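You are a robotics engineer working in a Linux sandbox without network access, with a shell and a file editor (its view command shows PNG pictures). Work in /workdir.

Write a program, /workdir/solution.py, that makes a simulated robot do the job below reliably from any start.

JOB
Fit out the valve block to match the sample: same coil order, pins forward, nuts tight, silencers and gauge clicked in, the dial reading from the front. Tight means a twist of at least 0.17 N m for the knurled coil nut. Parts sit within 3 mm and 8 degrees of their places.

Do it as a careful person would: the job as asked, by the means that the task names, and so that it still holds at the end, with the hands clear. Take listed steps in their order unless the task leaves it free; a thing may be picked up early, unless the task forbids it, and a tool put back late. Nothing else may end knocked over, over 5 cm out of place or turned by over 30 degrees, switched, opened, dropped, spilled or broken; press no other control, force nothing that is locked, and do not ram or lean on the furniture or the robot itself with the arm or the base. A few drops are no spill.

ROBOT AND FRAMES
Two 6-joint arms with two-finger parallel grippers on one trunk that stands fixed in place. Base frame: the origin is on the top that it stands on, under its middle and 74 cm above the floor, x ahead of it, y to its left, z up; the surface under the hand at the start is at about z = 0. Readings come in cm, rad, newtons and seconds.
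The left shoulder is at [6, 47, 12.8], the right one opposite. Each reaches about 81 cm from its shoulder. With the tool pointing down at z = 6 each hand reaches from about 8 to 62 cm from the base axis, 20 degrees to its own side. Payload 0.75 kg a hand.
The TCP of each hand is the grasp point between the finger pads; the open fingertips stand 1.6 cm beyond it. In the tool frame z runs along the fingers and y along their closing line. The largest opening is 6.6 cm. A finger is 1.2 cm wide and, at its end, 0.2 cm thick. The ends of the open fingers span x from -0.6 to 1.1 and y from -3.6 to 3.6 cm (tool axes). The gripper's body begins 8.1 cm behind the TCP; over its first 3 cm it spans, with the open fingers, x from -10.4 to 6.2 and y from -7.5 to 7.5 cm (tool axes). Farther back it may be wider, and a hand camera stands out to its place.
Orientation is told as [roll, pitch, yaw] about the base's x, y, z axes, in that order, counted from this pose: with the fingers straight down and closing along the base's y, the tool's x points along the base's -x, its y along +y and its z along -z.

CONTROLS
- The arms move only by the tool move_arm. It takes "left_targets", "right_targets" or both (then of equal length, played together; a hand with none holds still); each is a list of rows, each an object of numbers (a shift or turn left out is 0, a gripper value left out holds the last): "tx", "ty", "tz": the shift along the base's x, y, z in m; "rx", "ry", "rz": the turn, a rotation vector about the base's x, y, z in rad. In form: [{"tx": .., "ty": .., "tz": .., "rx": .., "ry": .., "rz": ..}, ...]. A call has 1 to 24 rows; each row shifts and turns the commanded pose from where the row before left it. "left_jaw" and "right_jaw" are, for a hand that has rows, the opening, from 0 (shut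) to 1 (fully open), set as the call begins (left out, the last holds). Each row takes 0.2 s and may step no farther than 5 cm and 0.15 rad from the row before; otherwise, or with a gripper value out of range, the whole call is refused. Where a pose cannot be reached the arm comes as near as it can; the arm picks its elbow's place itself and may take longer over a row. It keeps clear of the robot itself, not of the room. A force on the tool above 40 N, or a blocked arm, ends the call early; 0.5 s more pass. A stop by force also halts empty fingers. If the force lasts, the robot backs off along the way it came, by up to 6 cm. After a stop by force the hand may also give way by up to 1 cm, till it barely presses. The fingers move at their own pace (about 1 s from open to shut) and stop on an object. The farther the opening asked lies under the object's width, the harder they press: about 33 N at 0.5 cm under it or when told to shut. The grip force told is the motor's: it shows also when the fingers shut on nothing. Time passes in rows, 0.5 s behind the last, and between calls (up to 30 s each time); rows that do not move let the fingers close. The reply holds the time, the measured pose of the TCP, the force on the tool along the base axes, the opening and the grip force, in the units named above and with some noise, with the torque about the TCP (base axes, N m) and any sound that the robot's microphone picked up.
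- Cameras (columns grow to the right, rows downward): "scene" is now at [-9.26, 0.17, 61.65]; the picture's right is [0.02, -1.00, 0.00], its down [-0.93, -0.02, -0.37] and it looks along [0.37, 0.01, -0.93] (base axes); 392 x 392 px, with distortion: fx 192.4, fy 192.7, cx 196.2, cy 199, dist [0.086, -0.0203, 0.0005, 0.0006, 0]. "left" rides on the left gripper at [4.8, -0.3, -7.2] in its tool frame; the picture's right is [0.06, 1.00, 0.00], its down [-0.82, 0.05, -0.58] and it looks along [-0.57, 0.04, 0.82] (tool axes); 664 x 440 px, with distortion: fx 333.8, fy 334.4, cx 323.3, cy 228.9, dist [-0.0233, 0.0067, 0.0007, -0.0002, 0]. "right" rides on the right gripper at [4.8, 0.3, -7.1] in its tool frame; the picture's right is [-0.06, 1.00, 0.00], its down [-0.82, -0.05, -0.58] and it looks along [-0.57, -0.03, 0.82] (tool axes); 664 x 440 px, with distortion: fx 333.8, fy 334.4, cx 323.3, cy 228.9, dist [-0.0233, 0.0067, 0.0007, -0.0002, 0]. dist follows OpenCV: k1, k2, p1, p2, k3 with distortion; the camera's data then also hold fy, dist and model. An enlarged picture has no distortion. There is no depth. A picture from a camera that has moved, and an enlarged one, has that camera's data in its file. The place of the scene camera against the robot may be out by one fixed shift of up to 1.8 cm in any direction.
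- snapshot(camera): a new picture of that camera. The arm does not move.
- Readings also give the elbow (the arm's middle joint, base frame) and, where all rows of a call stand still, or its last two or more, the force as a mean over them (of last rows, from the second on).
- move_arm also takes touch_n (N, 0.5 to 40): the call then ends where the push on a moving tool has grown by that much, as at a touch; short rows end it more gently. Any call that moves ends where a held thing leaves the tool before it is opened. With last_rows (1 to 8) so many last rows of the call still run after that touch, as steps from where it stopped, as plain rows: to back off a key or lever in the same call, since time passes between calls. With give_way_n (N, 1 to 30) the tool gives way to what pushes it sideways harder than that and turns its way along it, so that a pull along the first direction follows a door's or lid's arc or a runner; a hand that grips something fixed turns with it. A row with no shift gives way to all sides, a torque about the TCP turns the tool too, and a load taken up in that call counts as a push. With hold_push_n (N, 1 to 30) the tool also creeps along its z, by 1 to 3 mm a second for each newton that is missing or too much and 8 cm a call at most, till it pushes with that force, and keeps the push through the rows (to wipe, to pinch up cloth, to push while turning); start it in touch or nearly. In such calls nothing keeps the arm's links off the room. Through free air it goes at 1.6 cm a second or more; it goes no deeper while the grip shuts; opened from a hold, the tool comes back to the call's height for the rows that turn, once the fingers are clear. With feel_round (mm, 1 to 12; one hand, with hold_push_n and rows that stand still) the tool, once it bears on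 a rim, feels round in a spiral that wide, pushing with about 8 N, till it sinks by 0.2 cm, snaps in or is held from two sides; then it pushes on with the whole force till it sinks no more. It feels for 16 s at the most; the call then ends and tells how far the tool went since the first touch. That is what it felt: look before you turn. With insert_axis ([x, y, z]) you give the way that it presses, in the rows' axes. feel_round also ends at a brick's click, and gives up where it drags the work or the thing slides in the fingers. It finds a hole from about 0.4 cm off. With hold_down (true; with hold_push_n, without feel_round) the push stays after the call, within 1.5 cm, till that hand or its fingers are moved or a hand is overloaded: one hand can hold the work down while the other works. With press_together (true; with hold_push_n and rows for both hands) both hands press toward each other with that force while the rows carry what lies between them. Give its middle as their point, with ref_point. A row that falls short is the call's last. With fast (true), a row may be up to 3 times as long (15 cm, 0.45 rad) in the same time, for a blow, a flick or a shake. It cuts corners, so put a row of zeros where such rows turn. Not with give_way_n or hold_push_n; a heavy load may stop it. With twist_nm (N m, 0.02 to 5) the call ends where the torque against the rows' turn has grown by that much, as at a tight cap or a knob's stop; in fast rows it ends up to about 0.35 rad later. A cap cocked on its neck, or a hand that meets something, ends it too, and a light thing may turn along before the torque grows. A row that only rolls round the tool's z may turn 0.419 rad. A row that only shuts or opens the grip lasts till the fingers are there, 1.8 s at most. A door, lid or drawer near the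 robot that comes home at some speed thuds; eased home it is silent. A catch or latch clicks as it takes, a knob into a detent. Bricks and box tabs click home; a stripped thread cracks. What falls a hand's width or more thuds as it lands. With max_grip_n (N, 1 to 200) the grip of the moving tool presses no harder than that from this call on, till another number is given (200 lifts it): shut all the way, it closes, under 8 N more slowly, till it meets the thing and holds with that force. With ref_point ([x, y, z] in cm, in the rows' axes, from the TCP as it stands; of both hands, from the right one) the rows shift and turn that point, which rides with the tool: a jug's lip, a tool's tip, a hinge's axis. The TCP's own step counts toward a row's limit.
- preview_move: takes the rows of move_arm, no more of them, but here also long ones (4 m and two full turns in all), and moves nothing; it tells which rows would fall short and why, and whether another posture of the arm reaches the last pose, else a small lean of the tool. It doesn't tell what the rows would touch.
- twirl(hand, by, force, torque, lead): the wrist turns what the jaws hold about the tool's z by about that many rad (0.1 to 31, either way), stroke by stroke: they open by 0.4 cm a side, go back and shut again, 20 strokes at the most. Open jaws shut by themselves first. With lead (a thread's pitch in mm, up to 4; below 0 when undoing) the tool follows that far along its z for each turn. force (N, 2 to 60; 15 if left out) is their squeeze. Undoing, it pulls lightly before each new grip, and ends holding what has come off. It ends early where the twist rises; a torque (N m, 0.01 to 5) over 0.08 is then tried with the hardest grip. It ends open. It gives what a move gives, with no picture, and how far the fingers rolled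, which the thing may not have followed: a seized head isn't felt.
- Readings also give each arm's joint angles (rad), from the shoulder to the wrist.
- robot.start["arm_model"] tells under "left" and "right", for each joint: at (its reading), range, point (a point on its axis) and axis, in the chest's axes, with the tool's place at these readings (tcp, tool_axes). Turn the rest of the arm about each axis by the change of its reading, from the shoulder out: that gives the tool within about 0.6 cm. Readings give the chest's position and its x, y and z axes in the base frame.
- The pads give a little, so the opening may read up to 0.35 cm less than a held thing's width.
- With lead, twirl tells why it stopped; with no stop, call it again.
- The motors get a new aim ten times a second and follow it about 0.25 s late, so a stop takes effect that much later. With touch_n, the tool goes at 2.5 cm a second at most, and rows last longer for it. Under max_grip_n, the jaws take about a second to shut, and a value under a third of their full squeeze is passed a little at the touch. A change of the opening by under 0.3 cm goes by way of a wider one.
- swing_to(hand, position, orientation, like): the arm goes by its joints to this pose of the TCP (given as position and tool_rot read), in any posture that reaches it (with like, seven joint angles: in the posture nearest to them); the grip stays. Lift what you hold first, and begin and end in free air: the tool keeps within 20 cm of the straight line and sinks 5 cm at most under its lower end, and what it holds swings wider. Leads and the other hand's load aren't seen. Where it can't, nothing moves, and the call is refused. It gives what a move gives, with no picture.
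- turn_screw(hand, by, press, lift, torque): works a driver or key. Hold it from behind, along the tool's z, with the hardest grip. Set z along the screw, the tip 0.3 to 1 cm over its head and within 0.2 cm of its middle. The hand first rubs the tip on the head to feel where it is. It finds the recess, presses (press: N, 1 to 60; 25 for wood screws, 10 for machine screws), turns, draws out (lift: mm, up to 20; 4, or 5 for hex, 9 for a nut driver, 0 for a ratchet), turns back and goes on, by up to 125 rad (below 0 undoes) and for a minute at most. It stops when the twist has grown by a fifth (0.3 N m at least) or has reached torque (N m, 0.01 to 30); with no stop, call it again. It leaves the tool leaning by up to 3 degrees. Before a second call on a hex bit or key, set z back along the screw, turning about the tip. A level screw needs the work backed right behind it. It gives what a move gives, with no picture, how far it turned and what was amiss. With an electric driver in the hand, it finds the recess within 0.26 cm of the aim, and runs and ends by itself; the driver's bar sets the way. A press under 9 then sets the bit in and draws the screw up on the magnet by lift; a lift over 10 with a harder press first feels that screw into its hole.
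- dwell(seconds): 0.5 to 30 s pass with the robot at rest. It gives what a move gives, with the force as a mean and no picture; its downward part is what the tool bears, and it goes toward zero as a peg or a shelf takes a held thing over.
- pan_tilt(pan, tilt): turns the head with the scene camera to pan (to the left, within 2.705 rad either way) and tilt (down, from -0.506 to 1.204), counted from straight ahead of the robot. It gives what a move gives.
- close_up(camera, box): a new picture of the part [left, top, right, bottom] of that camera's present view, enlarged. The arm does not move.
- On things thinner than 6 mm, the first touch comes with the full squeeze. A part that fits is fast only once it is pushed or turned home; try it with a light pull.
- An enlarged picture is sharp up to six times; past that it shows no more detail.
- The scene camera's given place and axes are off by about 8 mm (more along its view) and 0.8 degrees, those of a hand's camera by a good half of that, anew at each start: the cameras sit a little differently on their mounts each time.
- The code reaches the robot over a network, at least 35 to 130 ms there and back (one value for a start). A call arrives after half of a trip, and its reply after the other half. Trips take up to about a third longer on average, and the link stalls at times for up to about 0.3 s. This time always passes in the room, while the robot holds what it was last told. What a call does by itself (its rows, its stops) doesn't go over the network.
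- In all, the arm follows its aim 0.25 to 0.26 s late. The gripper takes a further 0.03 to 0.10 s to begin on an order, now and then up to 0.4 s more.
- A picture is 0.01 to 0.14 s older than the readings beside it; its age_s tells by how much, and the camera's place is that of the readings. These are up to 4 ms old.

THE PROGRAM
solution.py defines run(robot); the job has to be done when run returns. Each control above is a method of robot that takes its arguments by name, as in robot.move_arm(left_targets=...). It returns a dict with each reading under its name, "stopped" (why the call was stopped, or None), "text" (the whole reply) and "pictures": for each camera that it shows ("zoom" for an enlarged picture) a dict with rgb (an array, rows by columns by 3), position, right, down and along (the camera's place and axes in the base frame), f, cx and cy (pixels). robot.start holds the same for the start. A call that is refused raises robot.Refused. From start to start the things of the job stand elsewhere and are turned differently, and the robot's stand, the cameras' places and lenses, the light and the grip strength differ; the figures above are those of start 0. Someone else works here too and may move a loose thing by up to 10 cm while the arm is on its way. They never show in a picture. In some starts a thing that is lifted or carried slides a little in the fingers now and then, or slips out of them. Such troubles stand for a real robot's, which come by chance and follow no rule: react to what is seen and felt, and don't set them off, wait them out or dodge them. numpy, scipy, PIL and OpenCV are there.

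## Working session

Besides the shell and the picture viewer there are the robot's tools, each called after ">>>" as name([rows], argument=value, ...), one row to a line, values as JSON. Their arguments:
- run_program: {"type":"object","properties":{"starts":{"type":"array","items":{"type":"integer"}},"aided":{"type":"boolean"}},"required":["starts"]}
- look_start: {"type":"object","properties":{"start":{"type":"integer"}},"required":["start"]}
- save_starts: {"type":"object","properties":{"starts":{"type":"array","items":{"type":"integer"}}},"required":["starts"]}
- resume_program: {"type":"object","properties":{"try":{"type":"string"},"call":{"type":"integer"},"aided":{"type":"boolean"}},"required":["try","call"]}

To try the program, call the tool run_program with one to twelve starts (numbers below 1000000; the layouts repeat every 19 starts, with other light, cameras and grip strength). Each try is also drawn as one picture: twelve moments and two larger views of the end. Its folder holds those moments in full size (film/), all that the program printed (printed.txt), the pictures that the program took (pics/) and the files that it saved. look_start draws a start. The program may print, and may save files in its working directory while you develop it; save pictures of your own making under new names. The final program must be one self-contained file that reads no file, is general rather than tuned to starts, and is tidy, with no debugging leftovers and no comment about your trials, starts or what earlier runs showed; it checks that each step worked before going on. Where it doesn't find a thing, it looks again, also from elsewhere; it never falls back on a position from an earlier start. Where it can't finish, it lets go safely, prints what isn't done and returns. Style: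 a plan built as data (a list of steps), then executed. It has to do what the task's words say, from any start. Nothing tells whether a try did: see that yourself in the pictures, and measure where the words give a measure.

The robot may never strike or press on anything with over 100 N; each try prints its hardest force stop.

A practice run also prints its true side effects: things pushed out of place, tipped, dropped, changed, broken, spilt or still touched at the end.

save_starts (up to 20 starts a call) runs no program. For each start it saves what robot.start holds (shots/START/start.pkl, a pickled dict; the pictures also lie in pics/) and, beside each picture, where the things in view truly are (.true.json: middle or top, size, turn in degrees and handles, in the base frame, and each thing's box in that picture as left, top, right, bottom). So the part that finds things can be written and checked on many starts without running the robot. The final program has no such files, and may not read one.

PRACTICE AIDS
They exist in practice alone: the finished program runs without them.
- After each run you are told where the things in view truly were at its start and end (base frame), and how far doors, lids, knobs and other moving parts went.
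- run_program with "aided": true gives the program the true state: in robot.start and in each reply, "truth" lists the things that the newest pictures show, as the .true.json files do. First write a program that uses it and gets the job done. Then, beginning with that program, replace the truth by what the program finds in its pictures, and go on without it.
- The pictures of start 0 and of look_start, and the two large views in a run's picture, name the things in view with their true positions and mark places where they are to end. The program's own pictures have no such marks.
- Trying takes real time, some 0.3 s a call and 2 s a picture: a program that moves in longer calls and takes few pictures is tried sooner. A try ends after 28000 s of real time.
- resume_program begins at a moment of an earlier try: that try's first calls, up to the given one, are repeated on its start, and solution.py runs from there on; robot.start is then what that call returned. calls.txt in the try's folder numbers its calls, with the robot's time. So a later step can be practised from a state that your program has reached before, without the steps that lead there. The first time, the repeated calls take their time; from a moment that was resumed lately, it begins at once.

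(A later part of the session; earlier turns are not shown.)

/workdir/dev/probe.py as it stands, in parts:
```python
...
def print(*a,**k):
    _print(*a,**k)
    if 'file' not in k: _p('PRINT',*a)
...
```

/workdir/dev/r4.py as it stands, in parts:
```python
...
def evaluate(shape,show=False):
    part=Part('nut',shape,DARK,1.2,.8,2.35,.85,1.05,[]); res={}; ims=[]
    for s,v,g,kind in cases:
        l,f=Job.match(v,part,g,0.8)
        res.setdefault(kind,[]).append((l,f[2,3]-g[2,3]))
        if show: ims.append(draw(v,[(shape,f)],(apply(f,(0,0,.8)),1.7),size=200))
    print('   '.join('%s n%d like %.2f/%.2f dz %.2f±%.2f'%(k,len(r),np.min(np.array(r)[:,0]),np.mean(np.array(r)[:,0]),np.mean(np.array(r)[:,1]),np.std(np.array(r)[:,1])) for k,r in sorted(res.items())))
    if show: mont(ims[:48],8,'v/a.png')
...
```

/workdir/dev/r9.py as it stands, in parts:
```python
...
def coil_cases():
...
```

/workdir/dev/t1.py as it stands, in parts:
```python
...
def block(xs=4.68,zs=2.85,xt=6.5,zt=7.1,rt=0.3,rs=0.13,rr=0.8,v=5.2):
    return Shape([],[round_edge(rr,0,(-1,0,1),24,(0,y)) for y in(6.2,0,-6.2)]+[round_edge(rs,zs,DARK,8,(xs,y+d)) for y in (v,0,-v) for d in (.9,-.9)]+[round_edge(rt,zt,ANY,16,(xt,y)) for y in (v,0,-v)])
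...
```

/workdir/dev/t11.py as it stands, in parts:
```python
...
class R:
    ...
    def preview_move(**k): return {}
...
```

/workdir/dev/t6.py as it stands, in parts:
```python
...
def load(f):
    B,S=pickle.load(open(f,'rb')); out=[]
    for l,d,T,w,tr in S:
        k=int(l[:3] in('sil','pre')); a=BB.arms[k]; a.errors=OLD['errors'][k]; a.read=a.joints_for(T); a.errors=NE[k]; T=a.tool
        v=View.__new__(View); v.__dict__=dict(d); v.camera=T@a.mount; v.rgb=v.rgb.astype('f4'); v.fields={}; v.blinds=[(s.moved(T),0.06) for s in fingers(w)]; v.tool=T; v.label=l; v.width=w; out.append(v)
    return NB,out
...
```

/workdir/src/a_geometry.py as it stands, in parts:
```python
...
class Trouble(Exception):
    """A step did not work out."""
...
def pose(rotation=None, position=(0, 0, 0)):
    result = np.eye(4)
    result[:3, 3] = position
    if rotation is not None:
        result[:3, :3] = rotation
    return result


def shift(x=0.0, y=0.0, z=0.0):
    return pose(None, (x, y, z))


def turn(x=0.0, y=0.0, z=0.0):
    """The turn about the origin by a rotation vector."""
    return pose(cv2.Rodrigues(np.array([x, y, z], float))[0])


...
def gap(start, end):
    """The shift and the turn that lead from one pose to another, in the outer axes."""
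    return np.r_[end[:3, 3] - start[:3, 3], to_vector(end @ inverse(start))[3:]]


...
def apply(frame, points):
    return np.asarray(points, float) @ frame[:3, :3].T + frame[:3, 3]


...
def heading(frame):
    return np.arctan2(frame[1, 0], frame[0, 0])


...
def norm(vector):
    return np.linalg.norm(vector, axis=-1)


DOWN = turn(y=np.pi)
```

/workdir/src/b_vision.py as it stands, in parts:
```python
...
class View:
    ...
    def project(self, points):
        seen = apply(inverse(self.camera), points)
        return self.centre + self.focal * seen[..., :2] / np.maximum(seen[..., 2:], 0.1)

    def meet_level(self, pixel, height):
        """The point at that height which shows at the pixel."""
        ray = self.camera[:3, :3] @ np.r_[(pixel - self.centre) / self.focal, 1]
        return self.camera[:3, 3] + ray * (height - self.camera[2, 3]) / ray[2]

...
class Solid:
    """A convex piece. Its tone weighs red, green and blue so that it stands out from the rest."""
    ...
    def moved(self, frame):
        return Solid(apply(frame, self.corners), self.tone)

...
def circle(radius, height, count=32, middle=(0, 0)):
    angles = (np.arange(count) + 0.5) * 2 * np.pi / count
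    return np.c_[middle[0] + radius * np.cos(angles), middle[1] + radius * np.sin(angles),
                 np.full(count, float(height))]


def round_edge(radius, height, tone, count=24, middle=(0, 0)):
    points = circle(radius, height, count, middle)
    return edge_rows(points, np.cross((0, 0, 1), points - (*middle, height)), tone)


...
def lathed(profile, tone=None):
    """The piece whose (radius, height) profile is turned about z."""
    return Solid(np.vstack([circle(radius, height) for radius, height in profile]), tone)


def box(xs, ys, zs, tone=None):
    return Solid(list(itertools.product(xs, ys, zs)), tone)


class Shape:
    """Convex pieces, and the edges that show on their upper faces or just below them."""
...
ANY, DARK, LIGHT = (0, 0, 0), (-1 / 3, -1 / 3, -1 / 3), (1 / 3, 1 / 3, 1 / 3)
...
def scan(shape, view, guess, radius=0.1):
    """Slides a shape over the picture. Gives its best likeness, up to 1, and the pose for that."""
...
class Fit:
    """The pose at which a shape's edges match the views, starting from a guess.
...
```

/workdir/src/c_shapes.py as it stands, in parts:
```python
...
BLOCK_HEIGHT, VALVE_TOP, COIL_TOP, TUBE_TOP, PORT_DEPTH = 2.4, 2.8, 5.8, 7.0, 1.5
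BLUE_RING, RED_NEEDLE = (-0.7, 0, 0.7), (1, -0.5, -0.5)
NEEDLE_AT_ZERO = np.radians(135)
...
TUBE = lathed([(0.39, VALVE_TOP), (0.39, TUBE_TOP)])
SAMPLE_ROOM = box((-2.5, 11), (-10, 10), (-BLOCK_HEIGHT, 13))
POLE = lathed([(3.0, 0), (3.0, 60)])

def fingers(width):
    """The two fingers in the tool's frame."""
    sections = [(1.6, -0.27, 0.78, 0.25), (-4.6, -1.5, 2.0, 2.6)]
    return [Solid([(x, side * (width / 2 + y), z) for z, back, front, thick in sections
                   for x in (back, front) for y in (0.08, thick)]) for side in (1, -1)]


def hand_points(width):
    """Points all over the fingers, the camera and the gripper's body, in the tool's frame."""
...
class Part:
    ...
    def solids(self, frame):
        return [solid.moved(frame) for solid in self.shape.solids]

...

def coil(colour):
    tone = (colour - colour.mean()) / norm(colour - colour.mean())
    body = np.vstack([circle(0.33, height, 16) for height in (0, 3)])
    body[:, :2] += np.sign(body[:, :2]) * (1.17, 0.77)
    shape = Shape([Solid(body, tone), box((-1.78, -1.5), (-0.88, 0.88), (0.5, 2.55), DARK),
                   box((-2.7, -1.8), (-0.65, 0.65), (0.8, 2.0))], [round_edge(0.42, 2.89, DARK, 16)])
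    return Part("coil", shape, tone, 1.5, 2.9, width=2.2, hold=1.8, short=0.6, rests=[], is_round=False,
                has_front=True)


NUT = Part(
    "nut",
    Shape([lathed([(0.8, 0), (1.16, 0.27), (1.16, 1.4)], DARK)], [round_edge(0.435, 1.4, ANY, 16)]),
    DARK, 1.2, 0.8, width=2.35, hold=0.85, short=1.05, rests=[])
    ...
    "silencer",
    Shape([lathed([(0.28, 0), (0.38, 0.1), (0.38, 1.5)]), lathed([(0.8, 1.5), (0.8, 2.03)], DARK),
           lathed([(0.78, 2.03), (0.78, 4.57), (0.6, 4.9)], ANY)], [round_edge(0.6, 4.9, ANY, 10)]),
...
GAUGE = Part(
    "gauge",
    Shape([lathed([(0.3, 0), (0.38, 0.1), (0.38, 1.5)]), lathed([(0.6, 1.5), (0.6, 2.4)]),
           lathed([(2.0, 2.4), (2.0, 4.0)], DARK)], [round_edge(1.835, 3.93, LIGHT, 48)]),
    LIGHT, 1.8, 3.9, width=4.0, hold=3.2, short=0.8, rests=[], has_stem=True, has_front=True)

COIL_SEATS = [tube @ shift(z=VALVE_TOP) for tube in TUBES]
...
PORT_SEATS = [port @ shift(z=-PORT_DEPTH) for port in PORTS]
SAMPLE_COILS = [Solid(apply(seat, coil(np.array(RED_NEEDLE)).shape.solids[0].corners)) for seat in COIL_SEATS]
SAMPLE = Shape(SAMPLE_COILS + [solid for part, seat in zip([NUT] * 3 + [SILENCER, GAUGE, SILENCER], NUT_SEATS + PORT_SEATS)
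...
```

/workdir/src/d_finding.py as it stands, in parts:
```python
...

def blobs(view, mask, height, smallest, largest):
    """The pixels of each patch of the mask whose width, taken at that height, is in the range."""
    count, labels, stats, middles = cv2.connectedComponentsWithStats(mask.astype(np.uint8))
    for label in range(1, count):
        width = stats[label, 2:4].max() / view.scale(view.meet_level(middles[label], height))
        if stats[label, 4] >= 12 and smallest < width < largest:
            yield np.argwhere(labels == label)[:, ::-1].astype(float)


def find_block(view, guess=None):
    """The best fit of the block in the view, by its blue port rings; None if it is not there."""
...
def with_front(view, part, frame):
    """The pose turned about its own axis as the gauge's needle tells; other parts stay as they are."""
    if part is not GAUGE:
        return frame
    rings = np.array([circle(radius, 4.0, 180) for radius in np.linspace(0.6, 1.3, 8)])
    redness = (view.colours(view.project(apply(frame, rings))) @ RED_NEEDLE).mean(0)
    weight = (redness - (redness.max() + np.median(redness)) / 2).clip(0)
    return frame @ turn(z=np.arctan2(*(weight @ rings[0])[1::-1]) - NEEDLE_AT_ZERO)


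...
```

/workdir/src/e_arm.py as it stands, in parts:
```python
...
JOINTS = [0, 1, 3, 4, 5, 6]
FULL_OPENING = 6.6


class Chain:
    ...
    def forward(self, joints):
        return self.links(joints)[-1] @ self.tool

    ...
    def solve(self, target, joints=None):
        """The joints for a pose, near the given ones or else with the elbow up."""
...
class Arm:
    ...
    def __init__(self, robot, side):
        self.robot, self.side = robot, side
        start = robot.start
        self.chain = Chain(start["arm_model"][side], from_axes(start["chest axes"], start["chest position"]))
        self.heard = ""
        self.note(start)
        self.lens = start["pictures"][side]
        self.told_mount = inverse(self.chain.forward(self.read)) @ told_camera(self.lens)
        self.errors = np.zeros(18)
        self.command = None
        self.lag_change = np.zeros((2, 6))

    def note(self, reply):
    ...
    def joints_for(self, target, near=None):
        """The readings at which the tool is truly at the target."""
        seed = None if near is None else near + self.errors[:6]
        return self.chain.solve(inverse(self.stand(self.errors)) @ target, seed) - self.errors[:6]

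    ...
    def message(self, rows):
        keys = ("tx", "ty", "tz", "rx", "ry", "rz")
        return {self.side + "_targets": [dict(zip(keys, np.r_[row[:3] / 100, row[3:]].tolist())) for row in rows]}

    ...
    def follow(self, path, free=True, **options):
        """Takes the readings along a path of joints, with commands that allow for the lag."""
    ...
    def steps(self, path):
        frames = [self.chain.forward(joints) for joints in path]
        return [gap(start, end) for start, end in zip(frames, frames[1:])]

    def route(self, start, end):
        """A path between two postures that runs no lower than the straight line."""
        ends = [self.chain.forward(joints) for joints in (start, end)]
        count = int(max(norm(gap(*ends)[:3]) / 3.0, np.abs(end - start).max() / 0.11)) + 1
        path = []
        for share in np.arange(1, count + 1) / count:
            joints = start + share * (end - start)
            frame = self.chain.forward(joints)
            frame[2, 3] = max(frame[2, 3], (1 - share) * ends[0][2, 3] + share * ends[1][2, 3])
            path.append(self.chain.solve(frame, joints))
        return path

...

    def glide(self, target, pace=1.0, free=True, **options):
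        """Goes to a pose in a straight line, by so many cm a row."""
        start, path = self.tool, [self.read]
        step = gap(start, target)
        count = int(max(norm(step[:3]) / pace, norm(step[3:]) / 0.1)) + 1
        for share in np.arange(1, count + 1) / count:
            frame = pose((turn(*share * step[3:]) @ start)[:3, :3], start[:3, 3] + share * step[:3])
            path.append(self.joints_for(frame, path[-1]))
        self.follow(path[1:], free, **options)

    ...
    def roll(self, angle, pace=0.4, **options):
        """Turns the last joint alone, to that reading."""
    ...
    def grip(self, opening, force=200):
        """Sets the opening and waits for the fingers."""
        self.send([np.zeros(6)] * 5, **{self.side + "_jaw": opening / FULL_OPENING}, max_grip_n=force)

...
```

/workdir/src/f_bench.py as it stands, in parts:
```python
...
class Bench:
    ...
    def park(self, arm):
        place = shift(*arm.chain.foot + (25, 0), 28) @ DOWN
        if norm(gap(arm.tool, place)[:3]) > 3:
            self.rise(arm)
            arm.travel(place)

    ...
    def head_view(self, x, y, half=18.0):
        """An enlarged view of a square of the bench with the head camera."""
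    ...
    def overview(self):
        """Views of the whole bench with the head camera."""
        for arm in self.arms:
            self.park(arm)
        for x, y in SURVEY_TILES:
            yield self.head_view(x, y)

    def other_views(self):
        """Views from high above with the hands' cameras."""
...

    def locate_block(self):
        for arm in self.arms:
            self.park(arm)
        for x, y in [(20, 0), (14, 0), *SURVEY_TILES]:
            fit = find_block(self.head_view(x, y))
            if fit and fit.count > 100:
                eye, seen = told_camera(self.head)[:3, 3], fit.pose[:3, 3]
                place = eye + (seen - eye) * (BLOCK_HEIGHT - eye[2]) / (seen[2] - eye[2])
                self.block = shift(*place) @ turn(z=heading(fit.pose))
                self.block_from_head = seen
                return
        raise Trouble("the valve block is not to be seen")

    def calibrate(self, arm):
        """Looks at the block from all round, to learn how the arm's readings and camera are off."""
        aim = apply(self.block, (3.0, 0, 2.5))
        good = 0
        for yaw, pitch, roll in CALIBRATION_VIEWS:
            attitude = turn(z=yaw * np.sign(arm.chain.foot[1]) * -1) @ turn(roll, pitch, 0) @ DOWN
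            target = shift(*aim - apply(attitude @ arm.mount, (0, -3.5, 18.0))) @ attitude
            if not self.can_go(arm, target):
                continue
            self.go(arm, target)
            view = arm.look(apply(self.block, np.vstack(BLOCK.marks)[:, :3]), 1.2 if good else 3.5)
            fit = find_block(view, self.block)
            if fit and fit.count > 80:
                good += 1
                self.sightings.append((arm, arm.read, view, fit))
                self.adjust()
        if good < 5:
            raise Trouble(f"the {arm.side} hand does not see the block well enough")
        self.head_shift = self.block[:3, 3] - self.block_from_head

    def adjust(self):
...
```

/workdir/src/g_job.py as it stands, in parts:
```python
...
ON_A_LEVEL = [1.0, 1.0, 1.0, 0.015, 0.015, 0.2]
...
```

View /workdir/v/a.png

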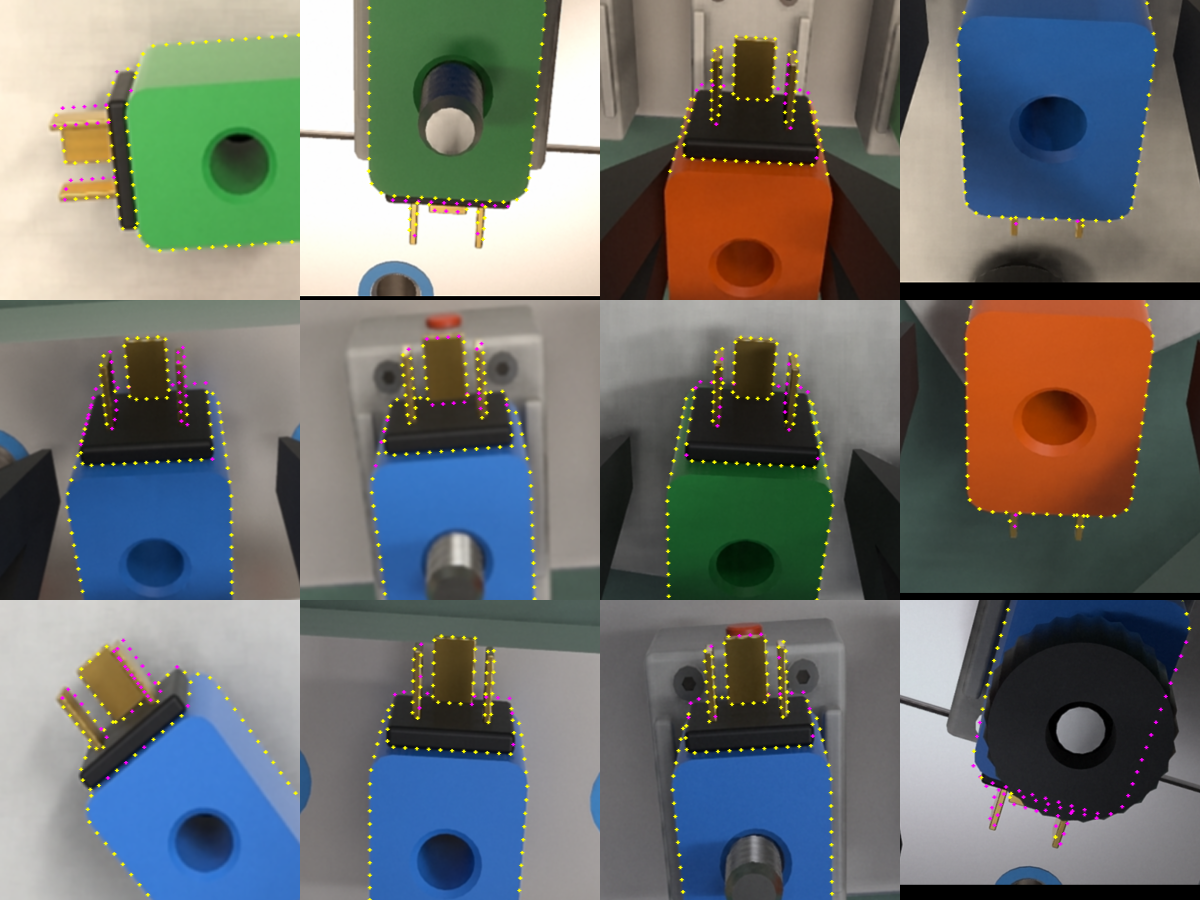

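```bash
cd /workdir && cp -r src dev/src_v015 && python - <<'E'
import re
def sub(path,old,new,count=1):
    s=open(path).read(); assert old in s,(path,old); open(path,'w').write(s.replace(old,new,count))
c='src/c_shapes.py'
sub(c,'BLUE_RING, RED_NEEDLE = (-0.7, 0, 0.7), (1, -0.5, -0.5)','BLUE_RING, RED_NEEDLE, BRASS = (-0.7, 0, 0.7), (1, -0.5, -0.5), (0.45, 0.2, -0.65)')
sub(c,'''SAMPLE_ROOM = box((-2.5, 11), (-10, 10), (-BLOCK_HEIGHT, 13))
''','''SAMPLE_ROOM = [box((front, 11), (-10, 10), (-BLOCK_HEIGHT, top)) for front, top in ((-2.5, 3.8), (3.6, 7.6), (8.8, 13))]
''')
sub(c,'''def coil(colour):
    tone = (colour - colour.mean()) / norm(colour - colour.mean())
    body = np.vstack([circle(0.33, height, 16) for height in (0, 3)])
    body[:, :2] += np.sign(body[:, :2]) * (1.17, 0.77)
    shape = Shape([Solid(body, tone), box((-1.78, -1.5), (-0.88, 0.88), (0.5, 2.55), DARK),
                   box((-2.7, -1.8), (-0.65, 0.65), (0.8, 2.0))], [round_edge(0.42, 2.89, DARK, 16)])
''','''COIL_BODY = Solid(np.vstack([ring + np.sign(ring) * (1.17, 0.77, 0) for ring in (circle(0.33, 0, 16), circle(0.33, 3, 16))]))
COIL_SOCKET = box((-1.78, -1.5), (-0.88, 0.88), (0.55, 2.55), DARK)
COIL_PINS = Shape([COIL_BODY, COIL_SOCKET, box((-2.68, -1.78), (-0.3, 0.3), (0.94, 1.02), BRASS)]
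                  + [box((-2.68, -1.78), (y - 0.04, y + 0.04), (1.4, 2.04), BRASS) for y in (-0.52, 0.52)])


def coil(colour):
    tone = (colour - colour.mean()) / norm(colour - colour.mean())
    shape = Shape([Solid(COIL_BODY.corners, tone), COIL_SOCKET, box((-2.7, -1.8), (-0.65, 0.65), (0.8, 2.0))],
                  [round_edge(0.42, 2.89, DARK, 16)])
''')
sub(c,'''Shape([lathed([(0.8, 0), (1.16, 0.27), (1.16, 1.4)], DARK)], [round_edge(0.435, 1.4, ANY, 16)]),''',
'''Shape([lathed([(0.8, 0), (1.15, 0.24), (1.15, 1.33), (1.14, 1.4)], ANY)],
          [round_edge(0.43, 1.4, ANY, 16), round_edge(1.14, 1.4, ANY, 24)]),''')
sub(c,'Shape([lathed([(0.28, 0), (0.38, 0.1), (0.38, 1.5)]), lathed([(0.8, 1.5)','Shape([lathed([(0.28, 0), (0.38, 0.1), (0.38, 1.5)], DARK), lathed([(0.8, 1.5)')
sub(c,'[round_edge(1.835, 3.93, LIGHT, 48)]),\n    LIGHT','[round_edge(1.835, 3.93, LIGHT, 64)]),\n    LIGHT')
sub(c,'SAMPLE_COILS = [Solid(apply(seat, coil(np.array(RED_NEEDLE)).shape.solids[0].corners)) for seat in COIL_SEATS]','SAMPLE_COILS = [COIL_BODY.moved(seat) for seat in COIL_SEATS]')
d='src/d_finding.py'
sub(d,'''    """The pose turned about its own axis as the gauge's needle tells; other parts stay as they are."""
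    if part is not GAUGE:
        return frame
    rings = np.array([circle(radius, 4.0, 180)''','''    """The pose turned about its own axis as a coil's pins or the gauge's needle tell."""
    if not part.has_front:
        return frame
    if part is not GAUGE:
        kept, turned = (scan(COIL_PINS, view, frame @ turn(z=yaw), 0.3)[0] for yaw in (0, np.pi))
        return frame @ turn(z=np.pi * (turned > max(kept, 0.3)))
    rings = np.array([circle(radius, 3.9, 180)''')
E
cat > dev/r10.py <<'E'
import sys; sys.path.insert(0,'dev')
from r9 import *
out=[]
for s,v,g,col in coil_cases():
    part=coil(col); o=[]
    for flip in (0,np.pi):
        f=Fit(part.shape,[v],scan(part.shape,v,g@turn(z=flip),.8)[1],ON_A_LEVEL).pose
        o+=[scan(COIL_PINS,v,f@turn(z=y+flip),.3)[0] for y in (0,np.pi)]
    out.append(o+[s['tool'][2,3]>14,s['n']])
out=np.array(out)
for far in (1,0):
    o=out[out[:,4]==far]; print(far,len(o)); print(np.c_[o[:,:4],o[:,5]].round(2)[np.argsort(o[:,2]-o[:,3])][:14])
E
python dev/r10.py; cat > /tmp/t.py <<'E'
import sys; sys.path.insert(0,'dev')
from r4 import *
evaluate(NUT.shape)
E
python /tmp/t.py; cat dev/t9.py dev/t10.py
```

```text
1 36
[[  0.     0.15   0.     0.15  96.  ]
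 [  0.15   0.     0.08   0.   401.  ]
 [  0.66   0.33   0.66   0.33 114.  ]
 [  0.68   0.33   0.67   0.33  78.  ]
 [  0.69   0.33   0.68   0.33 133.  ]
 [  0.73   0.36   0.72   0.36 164.  ]
 [  0.66   0.29   0.66   0.29 113.  ]
 [  0.7    0.31   0.7    0.31 140.  ]
 [  0.67   0.32   0.68   0.3  100.  ]
 [  0.6    0.27   0.65   0.26 349.  ]
 [  0.69   0.3    0.69   0.3   88.  ]
 [  0.7    0.25   0.67   0.25 457.  ]
 [  0.71   0.28   0.69   0.27 156.  ]
 [  0.69   0.26   0.69   0.26 130.  ]]
0 48
[[  0.     0.24   0.     0.24 146.  ]
 [  0.     0.21   0.     0.21  94.  ]
 [  0.     0.22   0.     0.21  96.  ]
 [  0.     0.21   0.     0.21 148.  ]
 [  0.     0.21   0.     0.2  102.  ]
 [  0.     0.17   0.     0.17 363.  ]
 [  0.     0.13   0.     0.16 117.  ]
 [  0.     0.16   0.     0.16 101.  ]
 [  0.     0.15   0.     0.15 357.  ]
 [  0.     0.14   0.     0.14 355.  ]
 [  0.     0.13   0.     0.13  88.  ]
 [  0.     0.13   0.     0.13 119.  ]
 [  0.     0.11   0.     0.11  90.  ]
 [  0.     0.11   0.     0.11 121.  ]]
67
far n11 like 0.73/0.77 dz 0.08±0.10   held n12 like 0.42/0.46 dz -0.05±0.03   near n24 like 0.70/0.75 dz -0.02±0.04   seat n20 like 0.57/0.68 dz 0.02±0.04
from tiles import *
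P={'green':coil(np.array([60.,150,70])),'orange':coil(np.array([220.,100,40])),'blue':coil(np.array([50.,110,200])),'knurled':NUT,'silencer':SILENCER,'pressure':GAUGE}
ims=[];lab=[]
for n,V,truth in layouts():
    for k,m in zip(sys.argv[1::2],sys.argv[2::2]):
        p=P[k]; F=sorted([(l,fr,i) for i,v in enumerate(V) for l,fr in find_parts(v,p)],key=lambda e:-e[0]); G=[]
        for e in F:
            if all(norm(e[1][:2,3]-g[1][:2,3])>2.5 for g in G): G.append(e)
        for j in range(int(m)):
            if j<len(G): l,fr,i=G[j]; ims.append(draw(V[i],[],(apply(fr,(0,0,2)),4),size=100)); lab.append('%d %.2f%s'%(n,l,'' if fr[2,2]>.9 else 'L'))
            else: ims.append(np.zeros((100,100,3),np.uint8)); lab.append('')
mont(ims,sum(map(int,sys.argv[2::2])),'v/a.png',labels=lab)
from tiles import *
ims=[];lab=[]
for n,V,truth in layouts():
    F=sorted([(l,fr,i) for i,v in enumerate(V) for l,fr in find_parts(v,GAUGE) if l>0.45],key=lambda e:-e[0]); t0=time.time()
    for l,fr,i in F:
        r=find_sample(V[i],fr)
        if r: 
            print(n,round(scan(SAMPLE,V[i],r[0])[0],2),to_vector(r[0])[[0,1,2,5]],np.round(r[1]).astype(int).tolist(),round(time.time()-t0,1)); ims.append(draw(V[i],[(SAMPLE,r[0])],(apply(r[0],(3,0,3)),11),size=280))
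        else: print(n,'no',fr[:2,3])
mont(ims,6,'v/a.png')
```

```bash
cd /workdir && cat >> dev/r10.py <<'E'
print(np.sort(out[out[:,0]>0,0]).round(2)[:20], out[out[:,0]>0][np.argsort(out[out[:,0]>0,0])][:8,5]); print(np.sort(out[:,3]).round(2)[-10:])
E
python dev/r10.py | tail -3
```

```text
 [  0.     0.11   0.     0.11 121.  ]]
[0.15 0.19 0.52 0.56 0.58 0.6  0.6  0.6  0.6  0.61 0.62 0.62 0.62 0.62 0.62 0.62 0.63 0.63 0.63 0.64] [401. 480. 122. 478. 640. 618. 349. 188.]
[0.28 0.29 0.29 0.3  0.3  0.31 0.33 0.33 0.33 0.36]
```

```bash
cd /workdir && python - <<'E'
def sub(path,old,new,count=1):
    s=open(path).read(); assert old in s,(path,old); open(path,'w').write(s.replace(old,new,count))
def between(path,a,b,new):
    s=open(path).read(); i=s.index(a); j=s.index(b,i); open(path,'w').write(s[:i]+new+s[j:])
d='src/d_finding.py'
sub(d,'''        kept, turned = (scan(COIL_PINS, view, frame @ turn(z=yaw), 0.3)[0] for yaw in (0, np.pi))
        return frame @ turn(z=np.pi * (turned > max(kept, 0.3)))
''','''        return max(frame, frame @ turn(z=np.pi), key=lambda way: scan(COIL_PINS, view, way, 0.3)[0] or PINS_HIDDEN)
''')
sub(d,'''def blobs(''','''PINS_HIDDEN = 0.43


def blobs(''')
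e='src/e_arm.py'
sub(e,'''FULL_OPENING = 6.6
''','''FULL_OPENING = 6.6
HAND = hand_points(4.0)
''')
sub(e,'''        self.command = None
        self.lag_change''','''        self.command = None
        self.opening = FULL_OPENING
        self.lag_change''')
between(e,'    def route(self','    def glide(','''    def leg(self, start, end):
        """A path between two postures that runs no lower than the straight line."""
        ends = [self.chain.forward(joints) for joints in (start, end)]
        count = int(max(norm(gap(*ends)[:3]) / 3.0, np.abs(end - start).max() / 0.11)) + 1
        path = []
        for share in np.arange(1, count + 1) / count:
            joints = start + share * (end - start)
            frame = self.chain.forward(joints)
            frame[2, 3] = max(frame[2, 3], (1 - share) * ends[0][2, 3] + share * ends[1][2, 3])
            path.append(self.chain.solve(frame, joints))
        return path

    def clearance(self, joints):
        """How far the hand stays from the head's pole and from its own upper arm."""
        points = apply(self.chain.forward(joints), HAND)[:, :2]
        return min(norm(points).min() - 3.0, norm(points - self.chain.foot).min() - 6.0)

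    def route(self, start, end):
        """The legs between two postures. Where room is short, the hand goes out to roll."""
        direct = self.leg(start, end)
        if min(map(self.clearance, direct)) > min(3.0, self.clearance(start), self.clearance(end)) - 0.3:
            return [direct]
        roomy = self.chain.solve(shift(30, self.chain.foot[1] / 2, 21) @ DOWN)[:5]
        stops = [start, np.r_[roomy, start[5]], np.r_[roomy, end[5]], end]
        return [self.leg(*pair) for pair in zip(stops, stops[1:])]

    def can_follow(self, legs):
        """Whether the arm gets along these legs without meeting the robot."""
        stride = sum(map(len, legs)) // (24 - len(legs)) + 1
        path = [self.read if self.command is None else self.command]
        path += [joints for leg in legs for joints in leg[::-stride][::-1]]
        try:
            return "fall short" not in self.robot.preview_move(**self.message(self.steps(path)))["text"]
        except self.robot.Refused:
            return False

    def can_visit(self, *targets):
        stops = [self.read, *map(self.joints_for, targets)]
        return self.can_follow([leg for pair in zip(stops, stops[1:]) for leg in self.route(*pair)])

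    def travel(self, target):
        self.follow([joints for leg in self.route(self.read, self.joints_for(target)) for joints in leg])

''')
sub(e,'''        """Sets the opening and waits for the fingers."""
''','''        """Sets the opening and waits for the fingers. The last opening above zero is kept in mind."""
        self.opening = opening or self.opening
''')
f='src/f_bench.py'
between(f,'    def locate_block(','    def calibrate(','''    def locate_block(self):
        for arm in self.arms:
            self.park(arm)
        for view in itertools.chain([self.head_view(20, 0)], self.overview(), self.other_views()):
            fit = find_block(view)
            if fit and fit.count > 100:
                place = view.meet_level(view.project(fit.pose[:3, 3]), BLOCK_HEIGHT)
                self.block = shift(*place) @ turn(z=heading(fit.pose))
                return
        raise Trouble("the valve block is not to be seen")

    def align_head(self):
        """Learns from the block how the head camera's place is off."""
        for arm in self.arms:
            self.park(arm)
        fit = find_block(self.head_view(*self.block[:2, 3]))
        if fit and fit.count > 100:
            self.head_shift += self.block[:3, 3] - fit.pose[:3, 3]

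''')
sub(f,'''        self.head_shift = self.block[:3, 3] - self.block_from_head
''','')
E
python - <<'E'
import pickle
d=pickle.load(open('/workdir/runs/015_start12/log.pkl','rb'))
print(d['log'][186][2].keys(), d['log'][183][2])
print([ (i+1,l[0],l[1].get('box')) for i,l in enumerate(d['log'][:14])])
E
```

```text
dict_keys(['stopped', 'text', 'left hand would fall short', 'truth', 'pictures']) {'stopped': None, 'text': 'every row is in reach', 'every row is in reach': '', 'truth': [{'name': 'green valve coil', 'centre': [17.9, 7.2, 6.7], 'size': [2.2, 4.2, 3.0], 'yaw': -90.0, 'tilt': 0, 'foot_top_z': [5.2, 8.2]}, {'name': 'orange valve coil', 'centre': [17.9, 2.0, 6.7], 'size': [2.2, 4.2, 3.0], 'yaw': -90.0, 'tilt': 0, 'foot_top_z': [5.2, 8.2]}, {'name': 'blue valve coil', 'centre': [5.2, 30.2, 2.3], 'size': [2.2, 4.2, 3.0], 'yaw': -70.0, 'tilt': 0, 'foot_top_z': [0.8, 3.8]}, {'name': 'knurled coil nut', 'centre': [-0.2, 30.4, 1.5], 'size': [2.4, 2.4, 1.4], 'yaw': 90.0, 'tilt': 0, 'foot_top_z': [0.8, 2.2]}, {'name': 'knurled coil nut', 'centre': [0.8, 23.6, 1.5], 'size': [2.4, 2.4, 1.4], 'yaw': -74.0, 'tilt': 0, 'foot_top_z': [0.8, 2.2]}, {'name': 'knurled coil nut', 'centre': [2.2, 18.6, 1.5], 'size': [2.4, 2.4, 1.4], 'yaw': -74.0, 'tilt': 0, 'foot_top_z': [0.8, 2.2]}, {'name': 'silencer', 'centre': [12.5, -10.4, 0.8], 'size': [1.6, 1.6, 4.9], 'yaw': 126.0, 'tilt': 90, 'foot_top_z': [-0.3, 1.9]}, {'name': 'silencer', 'centre': [15.9, -19.5, 3.2], 'size': [1.6, 1.6, 4.9], 'yaw': -88.0, 'tilt': 0, 'foot_top_z': [0.7, 5.6]}, {'name': 'pressure gauge', 'centre': [16.1, -25.5, 2.7], 'size': [4.0, 4.0, 4.0], 'yaw': -88.0, 'tilt': 0, 'foot_top_z': [0.7, 4.7]}, {'name': 'green parts bin', 'centre': [45.5, -28.0, 3.8], 'size': [11.8, 15.0, 7.5], 'yaw': -88.0, 'tilt': 0, 'foot_top_z':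 [0.0, 7.5]}, {'name': 'kit board', 'centre': [15.5, -21.0, 1.1], 'size': [17.0, 8.0, 2.2], 'yaw': -88.0, 'tilt': 0, 'foot_top_z': [0.0, 2.2]}, {'name': 'kit board', 'centre': [3.7, 24.4, 0.4], 'size': [17.0, 13.0, 0.8], 'yaw': -74.0, 'tilt': 0, 'foot_top_z': [0.0, 0.8]}], 'pictures': {}}
[(1, 'swing_to', None), (2, 'move_arm', None), (3, 'swing_to', None), (4, 'move_arm', None), (5, 'pan_tilt', None), (6, 'snapshot', None), (7, 'close_up', [147, 147, 246, 230]), (8, 'preview_move', None), (9, 'move_arm', None), (10, 'close_up', [58, 4, 581, 350]), (11, 'preview_move', None), (12, 'move_arm', None), (13, 'close_up', [178, 80, 528, 312]), (14, 'preview_move', None)]
```

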